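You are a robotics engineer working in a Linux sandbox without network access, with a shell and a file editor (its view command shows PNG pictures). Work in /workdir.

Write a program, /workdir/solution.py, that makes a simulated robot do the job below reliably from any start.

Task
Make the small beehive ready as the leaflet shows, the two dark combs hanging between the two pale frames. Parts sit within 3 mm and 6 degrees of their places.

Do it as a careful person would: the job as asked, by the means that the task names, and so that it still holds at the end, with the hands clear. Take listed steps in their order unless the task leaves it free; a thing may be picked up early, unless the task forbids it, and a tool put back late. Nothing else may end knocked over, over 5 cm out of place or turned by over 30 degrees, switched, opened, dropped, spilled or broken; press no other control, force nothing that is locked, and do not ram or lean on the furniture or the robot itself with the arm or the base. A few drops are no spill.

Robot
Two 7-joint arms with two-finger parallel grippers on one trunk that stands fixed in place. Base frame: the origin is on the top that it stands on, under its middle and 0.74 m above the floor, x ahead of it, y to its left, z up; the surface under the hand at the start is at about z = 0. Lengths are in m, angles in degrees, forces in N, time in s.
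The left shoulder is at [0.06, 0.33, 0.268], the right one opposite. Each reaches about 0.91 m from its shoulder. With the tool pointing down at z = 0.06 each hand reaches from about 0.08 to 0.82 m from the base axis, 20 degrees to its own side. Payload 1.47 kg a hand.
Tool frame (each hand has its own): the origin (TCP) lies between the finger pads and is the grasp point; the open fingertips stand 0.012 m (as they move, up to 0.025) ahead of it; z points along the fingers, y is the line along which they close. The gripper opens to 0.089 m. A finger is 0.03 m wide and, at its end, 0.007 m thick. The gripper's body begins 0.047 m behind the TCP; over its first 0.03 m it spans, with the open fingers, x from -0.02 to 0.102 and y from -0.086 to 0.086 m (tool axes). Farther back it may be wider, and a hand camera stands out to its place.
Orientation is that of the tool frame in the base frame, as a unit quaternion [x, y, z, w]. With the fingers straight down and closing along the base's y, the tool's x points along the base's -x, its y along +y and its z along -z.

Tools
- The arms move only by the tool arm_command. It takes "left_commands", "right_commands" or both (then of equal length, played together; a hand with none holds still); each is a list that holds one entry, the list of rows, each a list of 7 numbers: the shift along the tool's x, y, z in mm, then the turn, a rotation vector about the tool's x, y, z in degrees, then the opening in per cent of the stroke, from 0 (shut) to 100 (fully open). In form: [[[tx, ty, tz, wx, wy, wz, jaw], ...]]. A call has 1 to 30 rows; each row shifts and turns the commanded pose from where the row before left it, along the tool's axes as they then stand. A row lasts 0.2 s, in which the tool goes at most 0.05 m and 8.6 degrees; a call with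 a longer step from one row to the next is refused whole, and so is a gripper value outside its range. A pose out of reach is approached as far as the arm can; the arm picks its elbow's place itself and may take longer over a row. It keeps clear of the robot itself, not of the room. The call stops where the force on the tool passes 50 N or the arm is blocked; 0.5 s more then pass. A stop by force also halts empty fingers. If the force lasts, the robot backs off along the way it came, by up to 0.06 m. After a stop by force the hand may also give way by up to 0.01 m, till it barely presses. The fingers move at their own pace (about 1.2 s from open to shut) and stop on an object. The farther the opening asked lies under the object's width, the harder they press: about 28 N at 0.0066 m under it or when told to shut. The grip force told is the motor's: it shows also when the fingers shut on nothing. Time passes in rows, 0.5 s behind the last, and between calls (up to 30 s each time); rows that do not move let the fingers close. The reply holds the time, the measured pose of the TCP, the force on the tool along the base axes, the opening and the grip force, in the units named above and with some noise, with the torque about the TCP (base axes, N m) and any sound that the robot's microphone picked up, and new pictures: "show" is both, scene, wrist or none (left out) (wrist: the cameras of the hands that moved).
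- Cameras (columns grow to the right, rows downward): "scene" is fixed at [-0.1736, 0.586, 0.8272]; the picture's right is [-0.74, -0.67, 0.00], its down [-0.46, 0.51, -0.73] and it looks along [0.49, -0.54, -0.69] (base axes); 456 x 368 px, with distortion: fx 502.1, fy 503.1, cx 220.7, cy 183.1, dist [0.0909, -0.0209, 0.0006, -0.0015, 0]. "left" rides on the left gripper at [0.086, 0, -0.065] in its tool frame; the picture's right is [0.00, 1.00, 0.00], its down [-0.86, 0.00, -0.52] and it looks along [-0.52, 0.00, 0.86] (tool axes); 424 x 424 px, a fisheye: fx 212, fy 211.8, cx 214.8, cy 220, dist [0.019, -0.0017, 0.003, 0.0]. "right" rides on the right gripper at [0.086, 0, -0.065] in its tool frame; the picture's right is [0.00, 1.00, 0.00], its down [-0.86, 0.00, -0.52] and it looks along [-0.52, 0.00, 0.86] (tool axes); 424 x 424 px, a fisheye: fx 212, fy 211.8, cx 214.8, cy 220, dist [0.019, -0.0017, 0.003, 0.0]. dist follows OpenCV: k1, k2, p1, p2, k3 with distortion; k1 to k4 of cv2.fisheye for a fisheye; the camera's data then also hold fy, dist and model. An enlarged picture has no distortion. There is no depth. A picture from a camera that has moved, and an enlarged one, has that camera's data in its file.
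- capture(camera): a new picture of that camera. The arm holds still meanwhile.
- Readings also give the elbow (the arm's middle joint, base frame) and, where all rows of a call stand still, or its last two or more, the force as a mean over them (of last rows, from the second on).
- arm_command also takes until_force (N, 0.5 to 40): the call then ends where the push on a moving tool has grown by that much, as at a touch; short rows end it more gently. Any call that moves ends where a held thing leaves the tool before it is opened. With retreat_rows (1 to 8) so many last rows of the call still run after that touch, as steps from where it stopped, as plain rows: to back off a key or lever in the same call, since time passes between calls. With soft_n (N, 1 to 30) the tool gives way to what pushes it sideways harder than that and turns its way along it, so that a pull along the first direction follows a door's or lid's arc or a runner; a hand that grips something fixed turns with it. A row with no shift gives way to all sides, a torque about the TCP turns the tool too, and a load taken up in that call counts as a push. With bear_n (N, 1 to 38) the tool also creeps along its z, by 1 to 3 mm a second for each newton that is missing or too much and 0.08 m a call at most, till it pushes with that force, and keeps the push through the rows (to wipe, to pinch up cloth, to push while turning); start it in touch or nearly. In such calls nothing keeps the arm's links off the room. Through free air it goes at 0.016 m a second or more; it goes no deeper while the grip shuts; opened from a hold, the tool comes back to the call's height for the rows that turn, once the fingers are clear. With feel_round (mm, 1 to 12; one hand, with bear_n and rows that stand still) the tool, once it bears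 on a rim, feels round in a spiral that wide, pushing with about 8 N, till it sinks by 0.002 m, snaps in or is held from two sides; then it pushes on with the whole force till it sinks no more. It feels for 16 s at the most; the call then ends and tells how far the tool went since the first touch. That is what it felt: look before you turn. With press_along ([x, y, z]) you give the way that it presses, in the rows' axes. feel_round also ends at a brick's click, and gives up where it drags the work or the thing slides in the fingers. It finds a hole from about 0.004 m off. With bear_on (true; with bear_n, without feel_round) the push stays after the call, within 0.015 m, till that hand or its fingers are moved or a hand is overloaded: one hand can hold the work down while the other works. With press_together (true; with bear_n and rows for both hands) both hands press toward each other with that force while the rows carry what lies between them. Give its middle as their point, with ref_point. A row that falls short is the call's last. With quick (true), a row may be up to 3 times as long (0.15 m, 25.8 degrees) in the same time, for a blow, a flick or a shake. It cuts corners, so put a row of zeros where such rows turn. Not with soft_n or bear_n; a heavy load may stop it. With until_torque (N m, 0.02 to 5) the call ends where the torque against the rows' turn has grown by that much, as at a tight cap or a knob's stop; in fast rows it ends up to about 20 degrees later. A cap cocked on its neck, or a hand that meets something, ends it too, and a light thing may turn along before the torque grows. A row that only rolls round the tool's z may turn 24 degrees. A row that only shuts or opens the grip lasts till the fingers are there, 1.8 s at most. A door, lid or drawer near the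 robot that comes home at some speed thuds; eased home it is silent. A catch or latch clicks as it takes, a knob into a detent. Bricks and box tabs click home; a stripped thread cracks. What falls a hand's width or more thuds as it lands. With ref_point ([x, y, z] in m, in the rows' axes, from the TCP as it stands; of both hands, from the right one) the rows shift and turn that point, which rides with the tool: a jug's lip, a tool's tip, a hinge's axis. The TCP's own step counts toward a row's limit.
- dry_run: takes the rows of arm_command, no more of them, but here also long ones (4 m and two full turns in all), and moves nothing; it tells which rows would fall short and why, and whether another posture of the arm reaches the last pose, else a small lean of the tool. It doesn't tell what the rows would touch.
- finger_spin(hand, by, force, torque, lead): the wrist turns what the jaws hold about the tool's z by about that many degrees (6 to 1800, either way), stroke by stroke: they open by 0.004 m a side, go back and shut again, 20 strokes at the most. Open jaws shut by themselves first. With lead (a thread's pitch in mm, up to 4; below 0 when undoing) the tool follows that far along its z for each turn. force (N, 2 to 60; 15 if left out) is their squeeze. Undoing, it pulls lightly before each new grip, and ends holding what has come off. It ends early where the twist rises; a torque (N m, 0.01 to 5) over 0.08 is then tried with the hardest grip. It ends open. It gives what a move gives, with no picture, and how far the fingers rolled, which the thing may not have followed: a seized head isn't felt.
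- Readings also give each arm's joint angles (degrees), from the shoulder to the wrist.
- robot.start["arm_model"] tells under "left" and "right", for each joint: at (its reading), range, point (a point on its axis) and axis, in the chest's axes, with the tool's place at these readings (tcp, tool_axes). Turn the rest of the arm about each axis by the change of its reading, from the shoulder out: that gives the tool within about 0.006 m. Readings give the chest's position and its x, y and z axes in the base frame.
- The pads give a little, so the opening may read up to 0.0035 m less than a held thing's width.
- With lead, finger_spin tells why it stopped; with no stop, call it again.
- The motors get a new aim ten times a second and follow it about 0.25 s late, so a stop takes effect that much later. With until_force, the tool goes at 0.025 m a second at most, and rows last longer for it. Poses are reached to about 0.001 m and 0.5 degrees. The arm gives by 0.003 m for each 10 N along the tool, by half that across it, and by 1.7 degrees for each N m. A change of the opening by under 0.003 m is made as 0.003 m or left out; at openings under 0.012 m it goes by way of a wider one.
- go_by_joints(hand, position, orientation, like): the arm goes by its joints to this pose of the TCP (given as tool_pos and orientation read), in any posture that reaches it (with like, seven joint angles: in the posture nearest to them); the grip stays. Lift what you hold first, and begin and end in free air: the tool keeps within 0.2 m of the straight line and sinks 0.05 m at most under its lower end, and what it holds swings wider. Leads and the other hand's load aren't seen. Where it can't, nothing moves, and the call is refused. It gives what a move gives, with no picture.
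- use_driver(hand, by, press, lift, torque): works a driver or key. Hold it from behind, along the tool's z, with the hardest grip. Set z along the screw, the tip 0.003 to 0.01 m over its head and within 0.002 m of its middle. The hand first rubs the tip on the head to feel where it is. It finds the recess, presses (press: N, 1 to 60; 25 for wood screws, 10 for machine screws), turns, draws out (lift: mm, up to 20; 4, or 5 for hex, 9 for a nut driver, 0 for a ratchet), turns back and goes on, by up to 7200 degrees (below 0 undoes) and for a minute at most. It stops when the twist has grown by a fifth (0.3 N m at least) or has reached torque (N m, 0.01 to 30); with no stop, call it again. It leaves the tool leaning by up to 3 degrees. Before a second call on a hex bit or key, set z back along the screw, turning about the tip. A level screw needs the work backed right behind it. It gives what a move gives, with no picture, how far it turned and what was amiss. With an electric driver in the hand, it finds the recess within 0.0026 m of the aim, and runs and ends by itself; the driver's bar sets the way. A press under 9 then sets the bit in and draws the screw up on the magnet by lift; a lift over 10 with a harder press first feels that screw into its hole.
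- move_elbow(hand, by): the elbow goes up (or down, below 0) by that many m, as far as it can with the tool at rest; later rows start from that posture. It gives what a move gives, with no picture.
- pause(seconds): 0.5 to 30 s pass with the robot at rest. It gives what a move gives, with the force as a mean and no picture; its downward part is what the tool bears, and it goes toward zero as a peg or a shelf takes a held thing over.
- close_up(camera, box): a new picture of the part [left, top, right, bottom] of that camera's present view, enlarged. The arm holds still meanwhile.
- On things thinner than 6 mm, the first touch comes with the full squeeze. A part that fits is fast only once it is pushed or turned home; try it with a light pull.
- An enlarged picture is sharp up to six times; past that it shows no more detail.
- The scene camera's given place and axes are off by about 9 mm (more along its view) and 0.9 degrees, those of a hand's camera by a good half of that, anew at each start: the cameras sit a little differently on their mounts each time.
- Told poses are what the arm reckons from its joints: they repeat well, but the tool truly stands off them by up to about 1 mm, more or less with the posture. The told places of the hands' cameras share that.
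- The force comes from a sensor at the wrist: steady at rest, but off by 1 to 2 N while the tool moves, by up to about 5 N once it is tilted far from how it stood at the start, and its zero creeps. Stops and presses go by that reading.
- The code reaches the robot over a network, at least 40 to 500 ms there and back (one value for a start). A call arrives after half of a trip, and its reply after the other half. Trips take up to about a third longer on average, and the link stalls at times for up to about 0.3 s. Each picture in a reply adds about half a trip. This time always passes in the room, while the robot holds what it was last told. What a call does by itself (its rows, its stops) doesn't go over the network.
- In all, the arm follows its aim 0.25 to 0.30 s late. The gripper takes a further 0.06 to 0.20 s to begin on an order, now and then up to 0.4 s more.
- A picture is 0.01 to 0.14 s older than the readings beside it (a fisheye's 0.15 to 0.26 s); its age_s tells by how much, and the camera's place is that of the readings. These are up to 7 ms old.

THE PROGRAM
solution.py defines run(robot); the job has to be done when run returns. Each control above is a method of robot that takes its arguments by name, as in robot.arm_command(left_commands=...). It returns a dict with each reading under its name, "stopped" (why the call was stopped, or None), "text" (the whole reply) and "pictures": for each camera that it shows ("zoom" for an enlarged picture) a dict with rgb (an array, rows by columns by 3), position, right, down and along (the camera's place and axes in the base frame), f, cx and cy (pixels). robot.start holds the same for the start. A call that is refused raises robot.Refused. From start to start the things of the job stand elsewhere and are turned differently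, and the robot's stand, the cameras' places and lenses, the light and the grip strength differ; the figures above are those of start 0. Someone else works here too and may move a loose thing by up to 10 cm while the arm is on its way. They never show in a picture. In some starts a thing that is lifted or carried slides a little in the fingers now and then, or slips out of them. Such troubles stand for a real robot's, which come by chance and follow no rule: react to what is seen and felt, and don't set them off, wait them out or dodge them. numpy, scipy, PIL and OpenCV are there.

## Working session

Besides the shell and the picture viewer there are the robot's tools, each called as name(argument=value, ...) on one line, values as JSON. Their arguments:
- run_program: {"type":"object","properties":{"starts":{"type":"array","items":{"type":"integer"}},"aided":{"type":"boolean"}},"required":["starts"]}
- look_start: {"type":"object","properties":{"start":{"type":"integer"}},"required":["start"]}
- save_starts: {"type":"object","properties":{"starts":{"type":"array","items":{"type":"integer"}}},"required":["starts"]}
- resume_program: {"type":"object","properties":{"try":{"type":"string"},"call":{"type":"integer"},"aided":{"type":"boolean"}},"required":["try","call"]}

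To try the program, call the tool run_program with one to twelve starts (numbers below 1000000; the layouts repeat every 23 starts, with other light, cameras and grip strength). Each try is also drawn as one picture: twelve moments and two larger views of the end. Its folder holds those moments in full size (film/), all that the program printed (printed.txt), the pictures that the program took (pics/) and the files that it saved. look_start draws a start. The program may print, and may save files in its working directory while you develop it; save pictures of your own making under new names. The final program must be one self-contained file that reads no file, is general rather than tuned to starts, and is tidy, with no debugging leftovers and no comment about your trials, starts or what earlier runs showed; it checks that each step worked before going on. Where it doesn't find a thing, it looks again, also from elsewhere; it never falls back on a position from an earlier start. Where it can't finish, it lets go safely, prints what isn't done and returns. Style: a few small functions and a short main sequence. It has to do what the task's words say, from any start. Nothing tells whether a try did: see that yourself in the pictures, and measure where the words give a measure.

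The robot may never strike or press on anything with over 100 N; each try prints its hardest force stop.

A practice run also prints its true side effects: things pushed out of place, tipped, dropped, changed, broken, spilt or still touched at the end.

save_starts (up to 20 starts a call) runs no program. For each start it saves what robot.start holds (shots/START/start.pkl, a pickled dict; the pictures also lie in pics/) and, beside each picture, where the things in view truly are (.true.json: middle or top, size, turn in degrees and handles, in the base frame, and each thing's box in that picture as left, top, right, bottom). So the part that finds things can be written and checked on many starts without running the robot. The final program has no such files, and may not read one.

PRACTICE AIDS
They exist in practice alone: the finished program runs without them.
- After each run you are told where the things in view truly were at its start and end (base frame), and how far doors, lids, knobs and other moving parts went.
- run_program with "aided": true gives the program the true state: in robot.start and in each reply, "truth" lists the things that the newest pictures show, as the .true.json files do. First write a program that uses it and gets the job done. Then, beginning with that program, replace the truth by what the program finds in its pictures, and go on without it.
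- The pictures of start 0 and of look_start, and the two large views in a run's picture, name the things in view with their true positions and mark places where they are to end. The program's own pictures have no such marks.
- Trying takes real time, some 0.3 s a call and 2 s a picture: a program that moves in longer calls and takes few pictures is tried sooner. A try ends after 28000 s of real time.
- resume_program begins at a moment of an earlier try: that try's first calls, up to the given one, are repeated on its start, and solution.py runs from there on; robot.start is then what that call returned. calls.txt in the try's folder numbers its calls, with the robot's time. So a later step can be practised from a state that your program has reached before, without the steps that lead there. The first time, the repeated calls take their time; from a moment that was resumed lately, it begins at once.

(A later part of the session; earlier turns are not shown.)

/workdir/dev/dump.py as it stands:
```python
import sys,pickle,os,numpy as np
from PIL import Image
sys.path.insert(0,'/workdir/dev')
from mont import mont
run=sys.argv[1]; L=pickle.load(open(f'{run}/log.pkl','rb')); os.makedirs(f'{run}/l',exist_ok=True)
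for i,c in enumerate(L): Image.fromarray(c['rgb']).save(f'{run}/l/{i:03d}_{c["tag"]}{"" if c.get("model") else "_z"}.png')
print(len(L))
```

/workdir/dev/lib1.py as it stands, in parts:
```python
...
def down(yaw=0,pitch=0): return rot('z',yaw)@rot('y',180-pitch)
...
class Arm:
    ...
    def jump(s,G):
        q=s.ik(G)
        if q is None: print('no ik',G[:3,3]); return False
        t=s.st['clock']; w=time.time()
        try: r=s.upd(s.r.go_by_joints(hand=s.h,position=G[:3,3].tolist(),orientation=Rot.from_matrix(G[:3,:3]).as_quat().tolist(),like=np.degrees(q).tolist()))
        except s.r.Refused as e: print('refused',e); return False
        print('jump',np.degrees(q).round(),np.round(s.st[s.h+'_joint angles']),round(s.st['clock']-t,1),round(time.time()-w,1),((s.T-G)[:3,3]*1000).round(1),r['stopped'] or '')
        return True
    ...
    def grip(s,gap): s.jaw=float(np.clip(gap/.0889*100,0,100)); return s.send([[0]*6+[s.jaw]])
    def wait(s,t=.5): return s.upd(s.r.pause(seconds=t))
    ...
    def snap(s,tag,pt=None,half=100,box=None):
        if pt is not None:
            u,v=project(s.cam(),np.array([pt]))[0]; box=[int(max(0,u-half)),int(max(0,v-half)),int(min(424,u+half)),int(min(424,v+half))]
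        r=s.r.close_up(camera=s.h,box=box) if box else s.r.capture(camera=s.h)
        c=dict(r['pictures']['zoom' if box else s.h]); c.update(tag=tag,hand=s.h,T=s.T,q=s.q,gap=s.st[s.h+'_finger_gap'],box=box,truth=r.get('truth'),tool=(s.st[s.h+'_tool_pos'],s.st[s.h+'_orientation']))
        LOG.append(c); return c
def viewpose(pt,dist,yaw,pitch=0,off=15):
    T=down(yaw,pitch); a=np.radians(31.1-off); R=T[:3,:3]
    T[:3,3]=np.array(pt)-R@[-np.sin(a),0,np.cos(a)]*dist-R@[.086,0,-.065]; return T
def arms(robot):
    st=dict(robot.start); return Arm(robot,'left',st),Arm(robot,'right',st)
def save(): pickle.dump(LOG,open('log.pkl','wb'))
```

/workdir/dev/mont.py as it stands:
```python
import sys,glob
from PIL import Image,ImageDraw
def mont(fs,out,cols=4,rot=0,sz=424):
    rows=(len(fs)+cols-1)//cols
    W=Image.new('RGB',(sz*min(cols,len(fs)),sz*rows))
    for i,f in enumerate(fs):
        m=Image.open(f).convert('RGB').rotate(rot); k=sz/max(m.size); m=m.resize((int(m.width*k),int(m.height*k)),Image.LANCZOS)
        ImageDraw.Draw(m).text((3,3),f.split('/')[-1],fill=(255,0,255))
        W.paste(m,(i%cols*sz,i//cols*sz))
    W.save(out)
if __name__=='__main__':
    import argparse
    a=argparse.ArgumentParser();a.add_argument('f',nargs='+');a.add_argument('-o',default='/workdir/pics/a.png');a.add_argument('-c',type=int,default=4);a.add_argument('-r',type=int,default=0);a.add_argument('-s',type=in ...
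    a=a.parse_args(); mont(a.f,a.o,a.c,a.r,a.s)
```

```bash
cd /workdir; cat > dev/vis.py <<'E'
"measuring tools (development only); lengths in mm in models"
import numpy as np, cv2, pickle
from scipy.spatial.transform import Rotation as Rot
from PIL import Image
inv=np.linalg.inv
def pose(p=(0,0,0),R=None):
    T=np.eye(4); T[:3,3]=p
    if R is not None: T[:3,:3]=R
    return T
def rot(ax,deg): return pose(R=Rot.from_euler(ax,deg,degrees=True).as_matrix())
def twist(v): return pose(v[:3],Rot.from_rotvec(v[3:6]).as_matrix())
def tf(T,P): return P@T[:3,:3].T+T[:3,3]
class View:
    def __init__(s,c,e=np.zeros(6),d=.4):
        s.c=c; s.rgb=c['rgb']; s.told=pose(c['position'],Rot.from_matrix(np.array([c['right'],c['down'],c['along']]).T).as_matrix())
        s.e=e; s.own=np.zeros(6); s.k=c.get('dist'); s.f=np.array([c['f'],c.get('fy',c['f'])]); s.c0=np.array([c['cx'],c['cy']])-(d if s.k is None else .6)
        s.img=cv2.GaussianBlur(cv2.cvtColor(s.rgb.astype(np.float32)/255,cv2.COLOR_RGB2Lab),(0,0),.8)*np.float32([1,2,2])
    @property
    def T(s): return s.told@twist(s.e)@twist(s.own)
    def proj(s,P):
        q=tf(inv(s.T),P)
        if s.k is None: return s.c0+s.f*q[:,:2]/np.maximum(q[:,2:],1e-3)
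        r=np.hypot(q[:,0],q[:,1])+1e-12;t=np.arctan2(r,q[:,2]);k=s.k
        return s.c0+s.f*q[:,:2]*(t*(1+k[0]*t**2+k[1]*t**4+k[2]*t**6)/r)[:,None]
    def ray(s,uv):
        v=np.r_[(np.array(uv)-s.c0)/s.f,1]; return s.T[:3,3],s.T[:3,:3]@v/np.linalg.norm(v)
def sample(img,uv):
    m=uv.reshape(-1,1,2).astype(np.float32); out=[cv2.remap(img,m[i:i+30000],None,cv2.INTER_LINEAR,borderMode=cv2.BORDER_REPLICATE) for i in range(0,len(m),30000)]
    return np.concatenate(out).reshape(*uv.shape[:-1],-1)
def box(x0,x1,y0,y1,z0,z1,**k):
    x0,x1=sorted((x0,x1));y0,y1=sorted((y0,y1))
    return dict(poly=np.array([[x0,y0],[x1,y0],[x1,y1],[x0,y1]])/1000,z=(z0/1000,z1/1000),**k)
def cyl(r,z0,z1,x=0,y=0,n=24,**k):
    a=np.arange(n)*2*np.pi/n
    return dict(poly=(np.c_[np.cos(a),np.sin(a)]*r+[x,y])/1000,z=(z0/1000,z1/1000),**k)
class Model:
    def __init__(s,solids,counts=None,step=.004):
        E=[];s.planes=[]; Z=np.array([0,0,1.])
        for so in solids:
            p=so['poly'];n=len(p);lo=np.c_[p,np.full(n,so['z'][0])];hi=np.c_[p,np.full(n,so['z'][1])]
            d=np.roll(lo,-1,0)-lo;N=np.c_[d[:,1],-d[:,0],np.zeros(n)];N/=np.linalg.norm(N,axis=1)[:,None]
            s.planes.append((np.r_[N,[Z,-Z]],np.r_[(N*lo).sum(1),so['z'][1],-so['z'][0]]))
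            use=so.get('use','tbs')
            for i in range(n):
                if 't' in use:E.append((hi[i],hi[(i+1)%n],N[i],Z))
                if 'b' in use:E.append((lo[i],lo[(i+1)%n],N[i],-Z))
                if 's' in use:E.append((lo[i],hi[i],N[i],N[i-1]))
        s.counts=counts or [max(1,int(np.linalg.norm(b-a)/step)) for a,b,_,_ in E]
        P=[];D=[];N1=[];N2=[]
        for (a,b,n1,n2),k in zip(E,s.counts):
            t=(np.arange(k)+.5)/k; P.append(a+np.outer(t,b-a)); D+=[(b-a)/(np.linalg.norm(b-a)+1e-12)]*k;N1+=[n1]*k;N2+=[n2]*k
        s.P=np.concatenate(P);s.D=np.array(D);s.N1=np.array(N1);s.N2=np.array(N2)
    def hidden(s,eye,P,m=.0002):
        hid=np.zeros(len(P),bool); d=eye-P
        for N,c in s.planes:
            den=d@N.T; num=c-m-P@N.T
            with np.errstate(all='ignore'): t=num/den
            t0=np.where(den<0,t,0).max(1); t1=np.where(den>=0,t,1).min(1)
            hid|=np.maximum(t0,0)<t1
        return hid
    def visible(s,v,T):
        eye=tf(inv(T),v.T[:3,3]); d=eye-s.P; f1=(d*s.N1).sum(1)>0; f2=(d*s.N2).sum(1)>0
        sharp=(s.N1*s.N2).sum(1)<.5
        i=np.flatnonzero(np.where(sharp,f1|f2,f1!=f2))
        i=i[~s.hidden(eye,s.P[i]+.0003*(s.N1[i]+s.N2[i]))]
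        uv=v.proj(tf(T,s.P[i])); return i[((uv>4)&(uv<419)).all(1)]
def match(v,P,D,r):
    uv=v.proj(P); t=v.proj(P+D*1e-3)-uv; t/=np.linalg.norm(t,axis=1)[:,None]+1e-9; n=np.c_[-t[:,1],t[:,0]]
    s=np.arange(-r-1.5,r+1.6,.5)
    pr=sum(sample(v.img,uv[:,None]+n[:,None]*s[:,None]+t[:,None]*k) for k in(-1.5,0,1.5))/3
    g=np.linalg.norm(pr[:,2:]-pr[:,:-2],axis=2); s=s[1:-1]
    pk=(g[:,1:-1]>=g[:,2:])&(g[:,1:-1]>g[:,:-2])
    sc=np.where(pk,np.minimum(g[:,1:-1],12)*np.exp(-.5*(s[1:-1]/(.7*r))**2),0)
    j=sc.argmax(1)+1; a=np.arange(len(j)); g0,g1,g2=g[a,j-1],g[a,j],g[a,j+1]
    off=s[j]+.25*(g0-g2)/np.minimum(g0-2*g1+g2,-1e-6)
    w=np.clip((g1-1.5)/5,0,1)*(sc.max(1)>0)
    return uv+n*np.clip(off,-r-1,r+1)[:,None],n,w
def adjust(make,par,free,items,radii=(6,4,3,2,2),cal=None,own=0,dof=(0,1,5),prior=2.,verbose=True):
    """items: list of [T, views]; cal: list of calibration arrays to be freed; own: per view sigma (m, rad)"""
    m0=Model(make(par)); views=[v for T,vs in items for v in vs]; dof=list(dof); par0=dict(par)
    for r in radii:
        m=Model(make(par),m0.counts); obs=[]
        for k,(T,vs) in enumerate(items):
            for v in vs:
                i=m.visible(v,T)
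                if len(i): obs.append((k,v,i,*match(v,tf(T,m.P[i]),m.D[i],r)))
        def res(P=None,only=None):
            P=m.P if P is None else P
            return np.concatenate([((v.proj(tf(items[k][0],P[i]))-q)*n).sum(1) if only is None or v is only else base[a] for a,(k,v,i,q,n,w) in enumerate(obs)])
        base=[((v.proj(tf(items[k][0],m.P[i]))-q)*n).sum(1) for k,v,i,q,n,w in obs]
        r0=res(); w=np.concatenate([o[5] for o in obs]); J=[];pri=[];cur=[]
        for f in free:
            J.append((res(Model(make({**par,f:par[f]+.01}),m0.counts).P)-r0)/.01); pri.append(prior);cur.append(0)
        for it in items:
            for d in dof:
                T=it[0]; it[0]=T@twist(np.eye(6)[d]*1e-5) if d!=5 or len(dof)>3 else pose(T[:3,3])@twist(np.eye(6)[5]*1e-5)@pose(R=T[:3,:3]);
                if len(dof)<=3 and d<3: it[0]=pose(np.eye(3)[d]*1e-5)@T
                J.append((res()-r0)/1e-5); it[0]=T; pri.append(1.);cur.append(0)
        for e in cal or []:
            for d in range(6): e[d]+=1e-5; J.append((res()-r0)/1e-5); e[d]-=1e-5; pri.append(.01);cur.append(e[d])
        if own:
            for v in views:
                for d in range(6): v.own[d]+=1e-5; J.append((res(only=v)-r0)/1e-5); v.own[d]-=1e-5; pri.append(own[d//3]*.15);cur.append(v.own[d])
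        J=np.array(J).T; pri=np.array(pri); x=np.zeros(len(pri)); sc=max(.5,r/4)
        for _ in range(6):
            ww=w/(1+((r0+J@x)/sc)**2); H=J.T@(J*ww[:,None])+np.diag(1/pri**2)
            x=-np.linalg.solve(H,J.T@(ww*r0)+np.array(cur)/pri**2)
        sd=np.sqrt(np.diag(inv(H))); a=0
        for f in free: par[f]+=x[a];a+=1
        for it in items:
            d=np.zeros(6); d[dof]=x[a:a+len(dof)];a+=len(dof); T=it[0]
            it[0]=T@twist(d) if len(dof)>3 else pose(T[:3,3]+d[:3])@twist(np.r_[0,0,0,d[3:]])@pose(R=T[:3,:3])
        for e in cal or []: e+=x[a:a+6];a+=6
        if own:
            for v in views: v.own+=x[a:a+6];a+=6
    if verbose:
        print('median px',np.median(abs(r0[w>.5])).round(3),'n',(w>.5).sum(),'of',len(w))
        print({f:(round(float(par[f]),2),round(float(s),2)) for f,s in zip(free,sd)})
        for T,_ in items: print((T[:3,3]*1000).round(2),Rot.from_matrix(T[:3,:3]).as_euler('ZYX',degrees=True).round(2))
        for e in cal or []: print('cal',(e[:3]*1000).round(2),np.degrees(e[3:]).round(3))
    return par
def overlay(v,m,T,k=2):
    im=cv2.resize(v.rgb,None,fx=k,fy=k,interpolation=cv2.INTER_CUBIC)
    i=m.visible(v,T)
    for p in (v.proj(tf(T,m.P[i]))+.5)*k-.5: cv2.circle(im,tuple((p*16).astype(int)),12,(255,0,255),-1,cv2.LINE_AA,4)
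    return im
def sheet(ims,cols,out='/workdir/pics/a.png'):
    ims=list(ims); h=max(i.shape[0] for i in ims); w=max(i.shape[1] for i in ims)
    W=np.zeros((h*((len(ims)+cols-1)//cols),w*min(cols,len(ims)),3),np.uint8)
    for n,i in enumerate(ims): W[n//cols*h:n//cols*h+i.shape[0],n%cols*w:n%cols*w+i.shape[1]]=i
    Image.fromarray(W).save(out)
def tri(obs,T=np.eye(4)):
    A=np.zeros((3,3));b=np.zeros(3)
    for v,uv in obs:
        o,d=v.ray(uv);M=np.eye(3)-np.outer(d,d);A+=M;b+=M@o
    return (tf(inv(T),np.linalg.solve(A,b))*1000).round(1)
def load(run): return pickle.load(open(f'/workdir/runs/{run}/log.pkl','rb'))
E
cat > dev/m_hive.py <<'E'
from vis import *
np.set_printoptions(linewidth=200,suppress=True)
L=load('008_start0'); e=np.array([.0031,.0027,.0058,.0068,-.0017,-.0032])
V=[View(c,e) for c in L]
T=pose([.341,-.004,0])@rot('z',-13)@pose([0,.0145,0])
s=424/600
def P(*o): return tri([(V[i],((u-i_x*600)*s,(v-i_y*600)*s)) for i,u,v in o for i_y,i_x in [divmod(i-13,3)]],T)
print('rim corner +x -y',P((13,3,82),(14,1131,551),(16,118,1187),(17,1150,637)))
print('long spacer end -y',P((13,410,158),(14,793,490),(16,118,850),(17,1038,1054)))
print('long spacer end2 -y',P((13,100,152),(14,1063,490),(16,152,1118)))
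print('strip top -y outer',P((13,322,200),(14,871,465),(16,167,930),(17,1012,972)))
print('strip top -y inner',P((13,369,200),(14,828,465),(16,162,883),(17,1005,1015)))
print('strip top +y outer',P((13,316,582),(14,868,37),(16,543,935),(17,647,968)))
print('floor corner',P((13,168,232),(14,1018,437),(16,203,989),(17,1000,748)))
print('spacer',P((13,531,167),(14,687,487),(16,105,698),(17,1021,1148)))
print('wall top',P((13,92,148),(14,1067,507),(16,150,1128),(17,1082,735)))
print('guide',P((19,315,1294),(20,973,1620)),P((19,291,1292),(20,950,1613)),P((19,117,1292),(20,770,1618)))
print('board',P((19,349,1228),(20,1010,1458)),P((19,105,1223),(20,738,1455)))
E
cd dev; python3 m_hive.py
```

```text
rim corner +x -y [121.7 -68.3 122. ]
long spacer end -y [ 33.2 -56.8 107.6]
long spacer end2 -y [105.5 -57.1 109.5]
strip top -y outer [ 53.7 -49.4 101.4]
strip top -y inner [ 42.2 -49.1 101.7]
strip top +y outer [ 54.5  47.9 102. ]
floor corner [106.7 -52.9  15.2]
spacer [  4.4 -55.3 106.6]
wall top [106.  -58.3 114.2]
guide [-69.5 -74.   53.7] [-62.8 -74.7  51.6] [-12.4 -74.6  53.9]
board [-81.1 -95.4   8.2] [ -1.7 -96.8   9.5]
```

```bash
cd /workdir/dev; cat > m_hive.py <<'E'
from vis import *
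np.set_printoptions(linewidth=200,suppress=True)
L=load('008_start0'); e=np.array([.0031,.0027,.0058,.0068,-.0017,-.0032])
V=[View(c,e) for c in L if c['tag']!='fing' and not c.get('model')]
T=pose([.341,-.004,0])@rot('z',-13)@pose([0,.0145,0])
par=dict(ox=123,oy=68,ix=118,iy=63,H=120,wt=112,cx=106,cy=52.5,ly=58,lz=101,fl=12,sa=33,sz=106,sy0=53.5,sy1=58,s0=4,pit=30,sw=6.5,g0=42,g1=54,gw=2,gy=46,gz=100,bx=-41,bw=40,by=-97,bz=10,gi=26,go=32,gl=20,gf=-76.5,gs=-73,gt=52,base=8)
def make(p):
    g=type('o',(),p); S=[]
    for s in(1,-1):
        S+=[box(-g.ox,g.ox,s*g.iy,s*g.oy,g.base,g.H),box(s*g.ix,s*g.ox,-g.iy,g.iy,g.base,g.H)]
        S+=[box(s*g.cx,s*g.ix,-g.ly,g.ly,g.fl,g.wt),box(-g.ix,g.ix,s*g.ly,s*g.iy,g.fl,g.wt),box(-g.cx,g.cx,s*g.cy,s*g.ly,g.fl,g.lz)]
        S+=[box(g.sa,g.cx,s*g.sy0,s*g.sy1,g.lz,g.sz)]+[box(g.s0-i*g.pit-g.sw,g.s0-i*g.pit+g.sw,s*g.sy0,s*g.sy1,g.lz,g.sz) for i in range(3)]
        S+=[box(x-g.gw,x+g.gw,s*g.gy,s*g.cy,g.fl,g.gz) for x in(g.g0,g.g1)]
        S+=[box(g.bx+s*g.gi,g.bx+s*g.go,g.gf,-g.oy,g.bz,g.gt),box(g.bx+s*g.gl,g.bx+s*g.gi,g.gf,g.gs,g.bz,g.gt)]
    S+=[box(-g.ox,g.ox,-g.oy,g.oy,0,g.base,use='s'),box(g.bx-g.bw,g.bx+g.bw,g.by,-g.oy,0,g.bz)]
    return S
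it=[[T,V]]
adjust(make,par,[],it,cal=[e],radii=(8,6,4,3))
free=[k for k in par if k not in('ox','H')]
adjust(make,par,free,it,cal=[e],radii=(4,3,3,2,2),prior=.7)
adjust(make,par,free,it,cal=[e],radii=(3,3,2,2,2,2),own=(.001,.002),prior=.7)
for v in V: print((v.T[:3,:3]@v.own[:3]*1000).round(2),np.degrees(v.own[3:]).round(2))
m=Model(make(par),step=.002)
sheet([overlay(V[i],m,it[0][0]) for i in(11,13,14,15,17,18)],3)
E
time python3 m_hive.py
```

```text
median px 0.685 n 12336 of 14236
{}
[344.53  10.3    0.  ] [-13.57   0.     0.  ]
cal [3.04 2.72 5.43] [ 0.451 -0.056 -0.298]
median px 0.332 n 12512 of 13592
{'oy': (67.93, 0.02), 'ix': (117.25, 0.03), 'iy': (62.1, 0.02), 'wt': (112.27, 0.08), 'cx': (107.09, 0.03), 'cy': (52.18, 0.03), 'ly': (58.01, 0.03), 'lz': (100.62, 0.08), 'fl': (12.7, 0.7), 'sa': (33.24, 0.09), 'sz': (107.13, 0.08), 'sy0': (52.21, 0.02), 'sy1': (57.58, 0.04), 's0': (4.88, 0.07), 'pit': (29.33, 0.11), 'sw': (7.54, 0.07), 'g0': (42.32, 0.03), 'g1': (53.76, 0.03), 'gw': (2.41, 0.02), 'gy': (46.51, 0.03), 'gz': (99.47, 0.21), 'bx': (-39.57, 0.05), 'bw': (39.74, 0.1), 'by': (-96.78, 0.06), 'bz': (11.39, 0.15), 'gi': (26.27, 0.1), 'go': (32.01, 0.09), 'gl': (19.08, 0.08), 'gf': (-76.12, 0.12), 'gs': (-73.39, 0.21), 'gt': (50.08, 0.26), 'base': (13.35, 0.13)}
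[344.45  10.26   0.  ] [-13.57   0.     0.  ]
cal [3.29 2.7  6.22] [ 0.51  -0.119 -0.333]
median px 0.192 n 12395 of 13448
{'oy': (67.95, 0.02), 'ix': (117.29, 0.03), 'iy': (62.21, 0.02), 'wt': (111.98, 0.08), 'cx': (107.2, 0.03), 'cy': (52.22, 0.03), 'ly': (58.1, 0.03), 'lz': (100.47, 0.09), 'fl': (12.7, 0.7), 'sa': (33.28, 0.08), 'sz': (106.77, 0.08), 'sy0': (52.28, 0.03), 'sy1': (57.7, 0.04), 's0': (4.84, 0.06), 'pit': (30.04, 0.11), 'sw': (7.57, 0.06), 'g0': (42.31, 0.03), 'g1': (53.71, 0.03), 'gw': (2.4, 0.02), 'gy': (46.46, 0.03), 'gz': (99.38, 0.21), 'bx': (-40.11, 0.07), 'bw': (39.82, 0.09), 'by': (-96.9, 0.06), 'bz': (11.02, 0.18), 'gi': (26.34, 0.09), 'go': (32.02, 0.09), 'gl': (19.09, 0.08), 'gf': (-76.52, 0.13), 'gs': (-73.7, 0.22), 'gt': (49.18, 0.27), 'base': (12.83, 0.18)}
[344.46  10.27   0.  ] [-13.51   0.     0.  ]
cal [3.31 2.41 6.02] [ 0.442 -0.09  -0.386]
[ 0.16 -0.21 -0.06] [-0.02 -0.01 -0.01]
[ 0.09 -0.19 -0.1 ] [-0.01 -0.02  0.  ]
[0. 0. 0.] [0. 0. 0.]
[-0.15  0.01  0.07] [ 0.   -0.01 -0.  ]
[-0.11  0.03 -0.01] [-0. -0. -0.]
[0.36 0.14 0.05] [0.01 0.02 0.01]
[ 0.03 -0.02  0.01] [-0.    0.    0.01]
[0.18 0.13 0.07] [ 0.01 -0.01 -0.  ]
[-0.04 -0.23  0.03] [ 0.01  0.01 -0.01]
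[0.19 0.15 0.24] [-0.01 -0.01  0.  ]
[-0.34 -0.11  0.01] [0.02 0.02 0.01]
[0.11 0.16 0.  ] [-0.01  0.    0.  ]
[-0.25 -0.09 -0.16] [-0.01 -0.01 -0.01]
[ 0.02  0.01 -0.12] [ 0.  0. -0.]
[ 0.1   0.12 -0.14] [-0.  0. -0.]
[-0.05  0.09 -0.24] [-0.  0.  0.]
[ 0.01  0.03 -0.02] [0. 0. 0.]
[0.06 0.13 0.  ] [-0.01 -0.   -0.  ]
[-0.37 -0.15 -0.03] [0.01 0.02 0.  ]
real	0m10.237s
user	0m11.599s
sys	0m0.231s
```

View /workdir/pics/a.png

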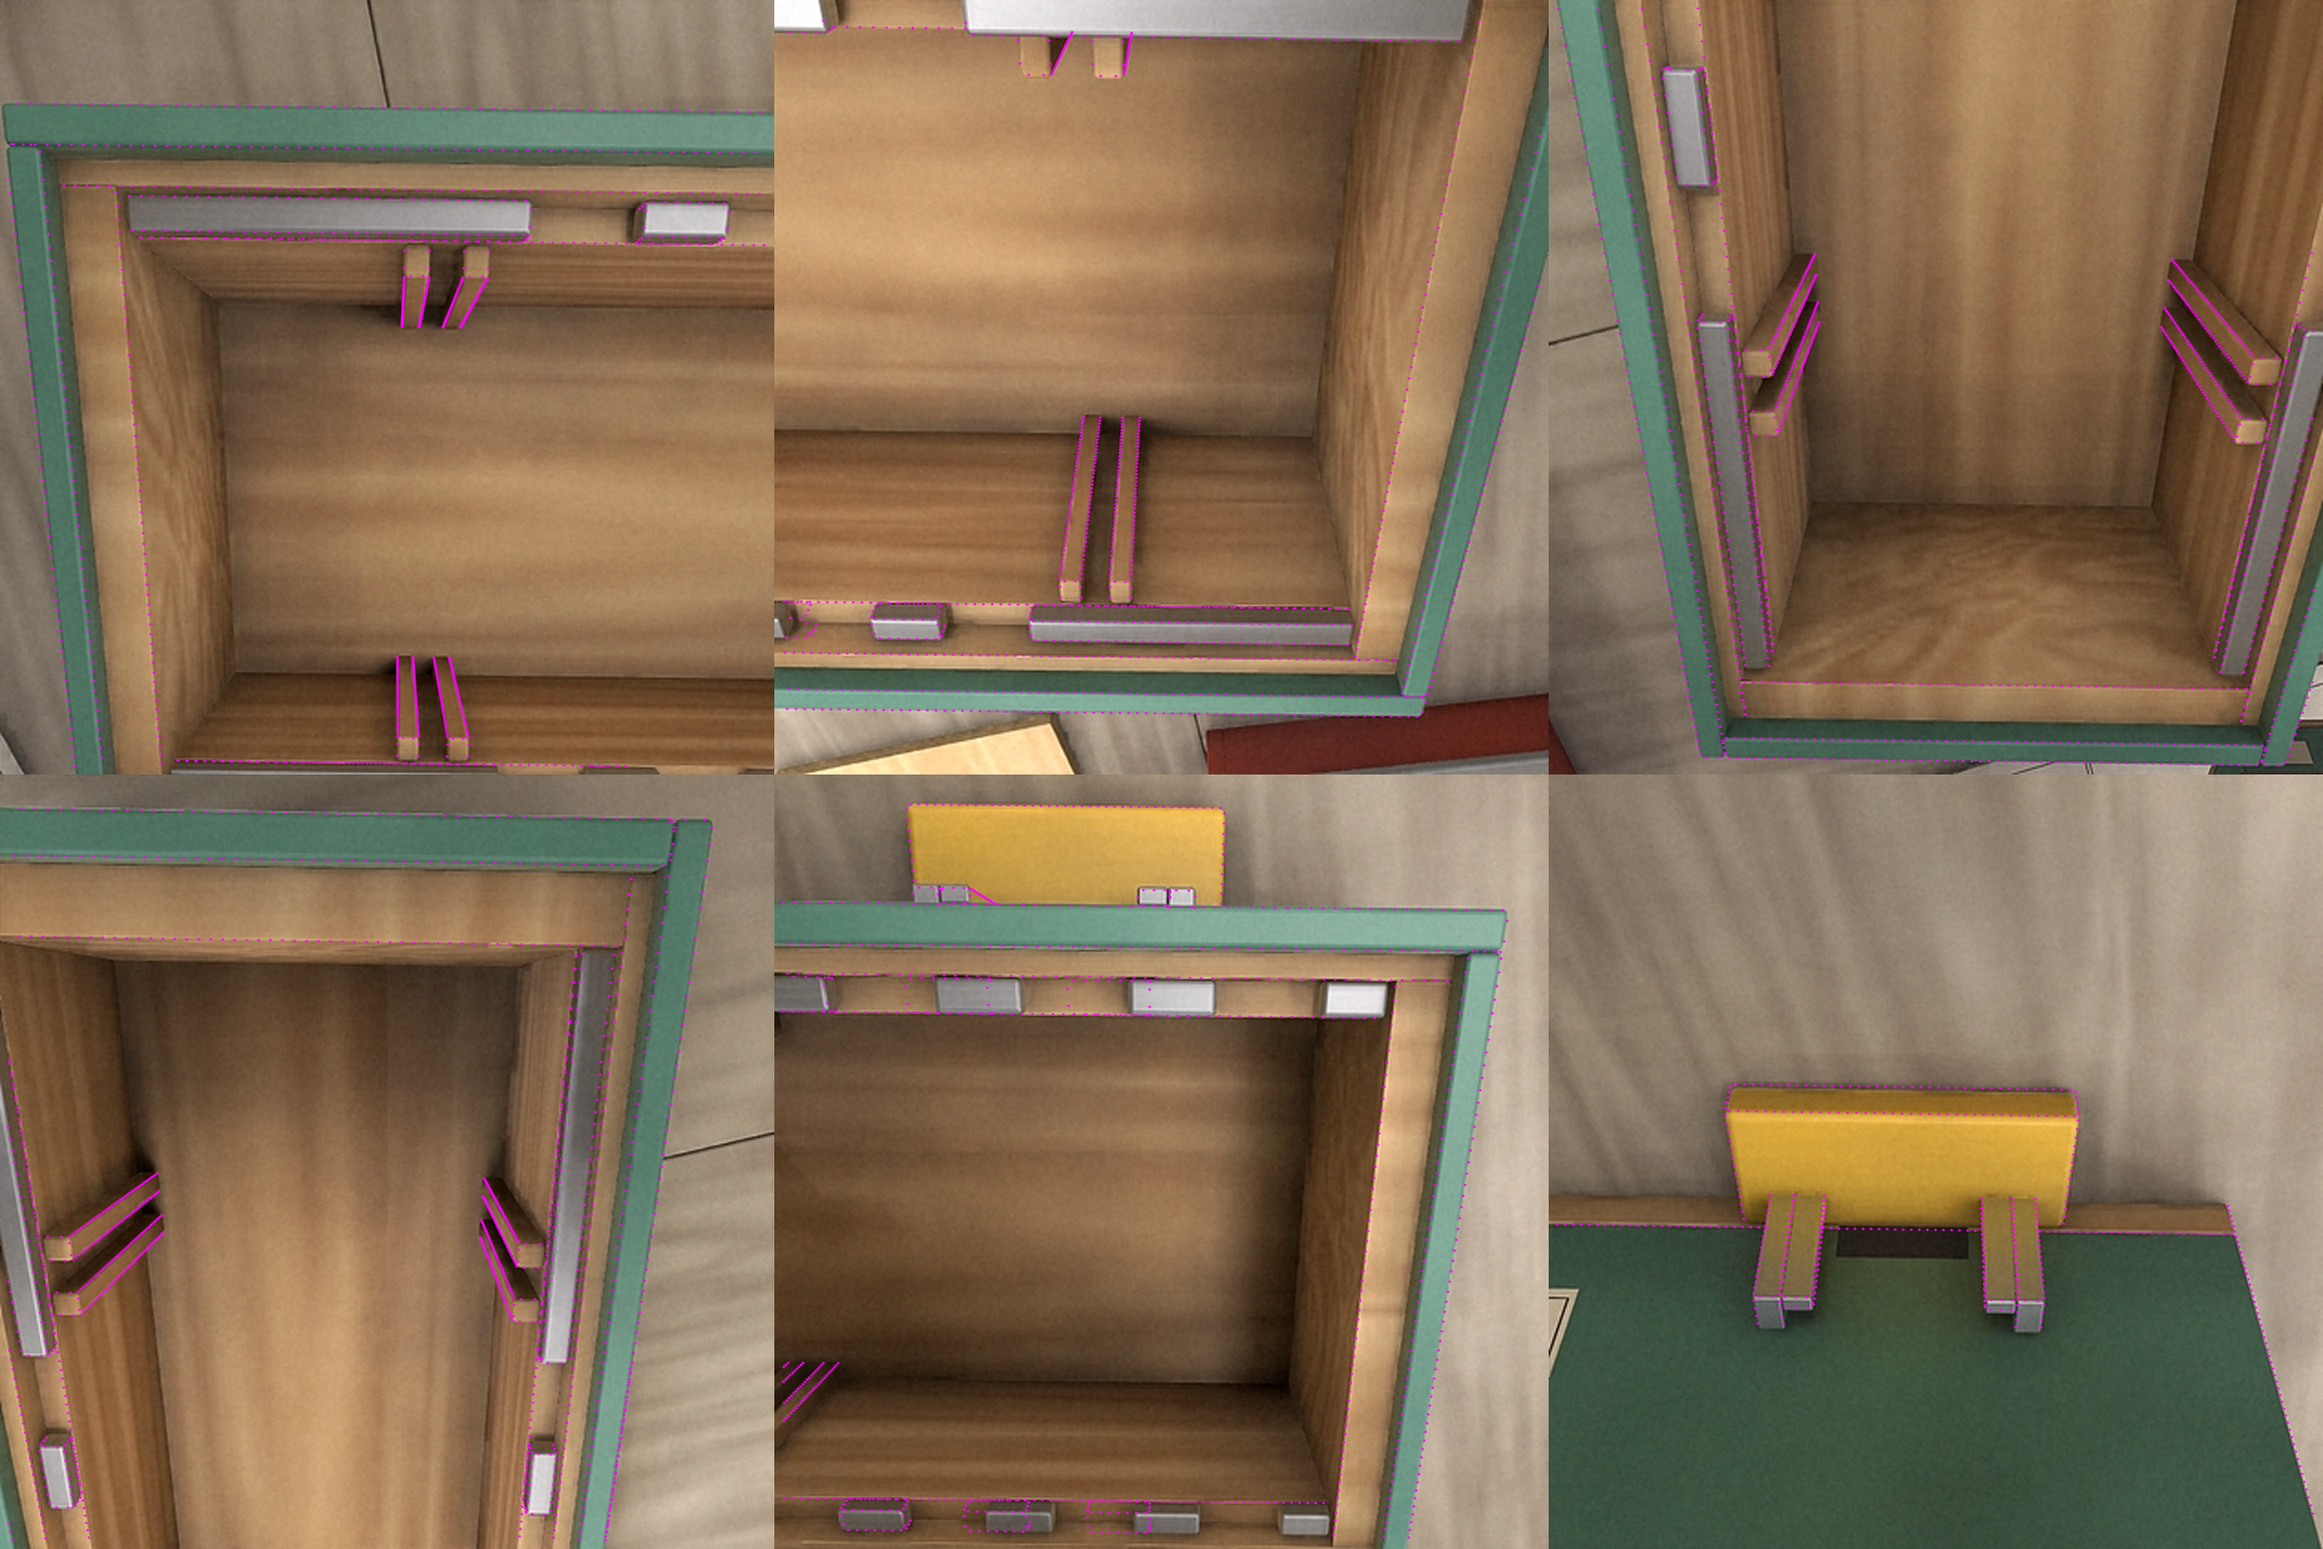

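```bash
cd /workdir/dev; sed -i 's/pit=30,sw=6.5/pit=36,sw=7.6/; s/^for v in V: print/#/; s/^sheet/#/' m_hive.py; python3 m_hive.py | tail -3; cd ..; cat dev/lib1.py > solution.py; cat >> solution.py <<'E'
def run(robot):
    L,R=arms(robot)
    R.jump(pose([.3,-.45,.33])@down(180))
    def look(A,tag,pt,d,yaw,pitch,half,off=20):
        if A.jump(viewpose(pt,d,yaw,pitch,off)):
            A.wait(); A.snap(tag,pt,half)
    C=[.265,.313,.06]
    for yaw,pitch in[(84,20),(130,10),(174,15),(-140,15),(-96,35),(-50,10)]: look(L,'holder',C,.30,yaw,pitch,90)
    C=[.277,.41,.04]
    for yaw,pitch in[(-96,35),(-140,25),(174,25)]: look(L,'excl',C,.24,yaw,pitch,60,25)
    C=[.29,.474,.01]
    for yaw,pitch in[(165,40),(-150,20),(-105,0),(120,30)]: look(L,'slide',C,.22,yaw,pitch,45,28)
    C=[.479,.329,.04]
    for yaw,pitch in[(-60,35),(60,0),(120,20)]: look(L,'float',C,.27,yaw,pitch,50,25)
    C=[.617,.343,.05]
    for yaw,pitch in[(30,10),(-81,35),(-40,20),(-110,5)]: look(L,'trough',C,.29,yaw,pitch,55,25)
    # the left gripper as the right camera sees it
    L.jump(pose([.3,.15,.3])@down(90)); L.grip(.02)
    R.jump(pose([.3,-.13,.36])@down(90,60)); R.wait(); R.snap('grip',[.3,.15,.37],90)
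    L.jump(pose([.3,.15,.3])@down(30)); L.wait(); R.snap('grip',[.3,.15,.37],90)
    L.jump(pose([.3,.15,.3])@down(-90)); L.wait(); R.snap('grip',[.3,.15,.37],90); R.snap('grip',[.3,.15,.31],45); L.snap('own',box=[115,200,315,400])
    L.grip(.0889); L.wait(); R.snap('grip',[.3,.15,.37],90)
    L.jump(pose([.3,.15,.3])@down(180)); L.wait(); R.snap('grip',[.3,.15,.37],90)
    print(R.r.capture(camera='scene')['text'])
    save()
E
```

```text
{'oy': (67.95, 0.02), 'ix': (117.29, 0.03), 'iy': (62.2, 0.02), 'wt': (111.98, 0.08), 'cx': (107.2, 0.03), 'cy': (52.21, 0.03), 'ly': (58.1, 0.03), 'lz': (100.51, 0.09), 'fl': (12.7, 0.7), 'sa': (33.29, 0.08), 'sz': (106.8, 0.08), 'sy0': (52.29, 0.02), 'sy1': (57.66, 0.04), 's0': (4.86, 0.06), 'pit': (36.05, 0.05), 'sw': (7.58, 0.04), 'g0': (42.31, 0.03), 'g1': (53.72, 0.03), 'gw': (2.4, 0.02), 'gy': (46.46, 0.03), 'gz': (99.39, 0.21), 'bx': (-40.11, 0.07), 'bw': (39.83, 0.09), 'by': (-96.91, 0.06), 'bz': (10.96, 0.18), 'gi': (26.34, 0.09), 'go': (32.02, 0.09), 'gl': (19.11, 0.08), 'gf': (-76.5, 0.13), 'gs': (-73.7, 0.22), 'gt': (49.16, 0.27), 'base': (12.85, 0.17)}
[344.46  10.27   0.  ] [-13.51   0.     0.  ]
cal [3.31 2.41 6.03] [ 0.444 -0.091 -0.384]
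```

run_program(starts=[0])

```text
start 0: the program ran to its end; ended at 97 s after 81 calls; force stops 0; side effects: none; picture: runs/009_start0/film.png
truly, at the start (base frame, m): hive box middle [0.341, -0.004, 0.06], turned -13.0 degrees; foundation frame middle [0.259, 0.253, 0.062], turned -96.0 degrees; comb frame middle [0.268, 0.332, 0.062], turned -96.0 degrees; comb frame middle [0.255, 0.213, 0.062], turned -96.0 degrees; foundation frame middle [0.263, 0.293, 0.062], turned -96.0 degrees; queen excluder middle [0.273, 0.38, 0.061], turned -96.0 degrees; entrance slide middle [0.29, 0.474, 0.005], turned -15.0 degrees; feeder trough middle [0.617, 0.343, 0.049], turned 99.0 degrees; cork float middle [0.119, 0.028, 0.045], turned -89.0 degrees; cork float middle [0.479, 0.329, 0.045], turned -179.0 degrees; crown board middle [0.269, -0.279, 0.012], turned -87.0 degrees; queen cage middle [0.177, -0.502, 0.027], turned -133.0 degrees; feed bung middle [0.381, -0.572, 0.01], turned 16.0 degrees; hive roof middle [0.508, -0.269, 0.029], turned 176.0 degrees; frame holder middle [0.265, 0.313, 0.051], turned -96.0 degrees; leaflet middle [0.637, 0.069, 0.133], turned -81.0 degrees
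truly, at the end (base frame, m): hive box middle [0.341, -0.004, 0.06], turned -13.0 degrees; foundation frame middle [0.259, 0.253, 0.062], turned -96.0 degrees; comb frame middle [0.268, 0.332, 0.062], turned -96.0 degrees; comb frame middle [0.255, 0.213, 0.062], turned -96.0 degrees; foundation frame middle [0.263, 0.293, 0.062], turned -96.0 degrees; queen excluder middle [0.273, 0.38, 0.061], turned -96.0 degrees; entrance slide middle [0.29, 0.474, 0.005], turned -15.0 degrees; feeder trough middle [0.617, 0.343, 0.049], turned 99.0 degrees; cork float middle [0.119, 0.028, 0.045], turned -89.0 degrees; cork float middle [0.479, 0.329, 0.045], turned -179.0 degrees; crown board middle [0.269, -0.279, 0.012], turned -87.0 degrees; queen cage middle [0.177, -0.502, 0.027], turned -133.0 degrees; feed bung middle [0.381, -0.572, 0.01], turned 16.0 degrees; hive roof middle [0.508, -0.269, 0.029], turned 176.0 degrees; frame holder middle [0.265, 0.313, 0.051], turned -96.0 degrees; leaflet middle [0.637, 0.069, 0.133], turned -81.0 degrees
-47.  -0. 143.  -6.  91. -36.] 1.3 1.6 [-0.3  0.2 -0. ] 
jump [  5. -35.   0. 136.  -0.  93.  -1.] [  5. -35.   0. 136.  -0.  94.  -1.] 1.6 1.3 [0.4 0.4 0.3] 
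jump [ -9. -39.  -0. 139.   8.  93.  30.] [ -8. -39.  -1. 139.   7.  92.  31.] 1.5 1.5 [ 0.   0.2 -0.3] 
jump [-45. -27.  -0. 138.  21.  97.  36.] [-44. -27.  -1. 138.  21.  97.  36.] 1.5 2.0 [-0.1 -0.3  0.1] 
jump [ -8. -65.  -0. 153.   8.  86. 122.] [-10. -65.   1. 153.   9.  87. 121.] 2.5 2.2 [-0.2  0.3  0.2] 
jump [-49. -18.  -0. 138.  19.  89.  30.] [-47. -18.  -2. 138.  19.  89.  30.] 2.7 2.7 [-0.3  0.5  0.1] 
jump [-27. -22.  -0. 138.   5.  88.  12.] [-26. -22.  -1. 138.   5.  88.  12.] 1.3 1.3 [-0.  -0.4 -0.1] 
jump [-11. -23.   0. 139.  -7.  88. -15.] [-11. -23.  -0. 139.  -7.  88. -15.] 1.4 1.4 [0.1 0.2 0.2] 
jump [-12.   1.   0. 127. -17.  89. -21.] [-12.   1.  -1. 127. -17.  89. -21.] 1.4 1.7 [-0.5  0.6 -0.1] 
jump [-32. -22.  -0. 145.  -1.  77.  -1.] [-32. -22.   0. 145.  -0.  77.  -2.] 1.4 1.8 [-0.6  0.1 -0.4] 
jump [-19. -51.   0. 167.  -0.  64.  56.] [-20. -51.   0. 167.   0.  64.  56.] 2.0 2.1 [-0.2 -0.1 -0.4] 
jump [ -7. -29.   0. 154. -29.  70. -54.] [ -7. -29.  -1. 154. -30.  70. -54.] 3.0 2.3 [ 0.2 -0.2 -0.2] 
jump [-27. -19.  -0. 139.  40.  63.  74.] [-24. -19.  -2. 139.  39.  63.  74.] 3.4 2.8 [ 0.2  0.6 -0.3] 
jump [  -6.   -4.   -0.  119.    0.   65. -126.] [  -3.   -4.   -3.  119.   -0.   65. -126.] 4.9 4.1 [-0.2  0.4  0.1] 
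jump [ 10.   1.  -0. 112. -15.  81. -46.] [  4.   1.   6. 111. -15.  81. -45.] 2.5 2.2 [-0.5 -0.6 -0.3] 
jump [  -0.   11.   -0.   97.   -6.   63. -148.] [  -1.   11.    0.   97.   -6.   63. -148.] 2.9 2.4 [-0.2 -0.3 -0.2] 
jump [-24.  20.   0.  90.  34.  82.  67.] [-23.  20.  -1.  90.  34.  82.  67.] 5.1 5.7 [-0.  -0.1 -0.2] 
jump [ -8.   2.   0. 111.  18.  55. 123.] [ -7.   2.  -1. 112.  18.  55. 123.] 2.0 1.5 [-0.4  0.1  0.1] 
jump [ 0. 15.  0. 90.  5. 77. 69.] [ 0. 15. -0. 90.  5. 77. 69.] 2.1 1.8 [-0.3  0.1  0.1] 
jump [ 37. -35.  -0. 137.  -0.  79. -53.] [ 38. -36.  -1. 137.  -0.  79. -53.] 3.3 4.1 [-0.1  0.2  0.1] 
jump [ -1. -49.  -1. 152.  60.  84.  78.] [ -1. -49.  -1. 152.  60.  85.  78.] 2.8 3.5 [-0.6 -0.3 -0.2] 
jump [  37.  -35.   -0.  137.   -0.   79. -113.] [  38.  -36.   -1.  137.   -0.   79. -113.] 2.1 2.3 [-0.1  0.2 -0.4] 
jump [ 37. -35.   0. 137.  -0.  79. 127.] [ 38. -36.  -1. 137.  -1.  79. 128.] 5.5 6.7 [ 0.2  0.2 -0.4] 
jump [ 37. -35.   0. 137.  -0.  79.  37.] [ 36. -35.   1. 137.   1.  79.  36.] 2.7 3.0 [ 0.   0.3 -0.5] 
taken
```

```bash
cd /workdir; python3 dev/dump.py runs/009_start0; python3 dev/mont.py runs/009_start0/l/*{holder,excl,slide,float,trough}_z.png -c 5 -s 400; python3 dev/mont.py runs/009_start0/l/*{grip,own}_z.png -c 4 -s 424 -o pics/b.png
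```

```text
27
```

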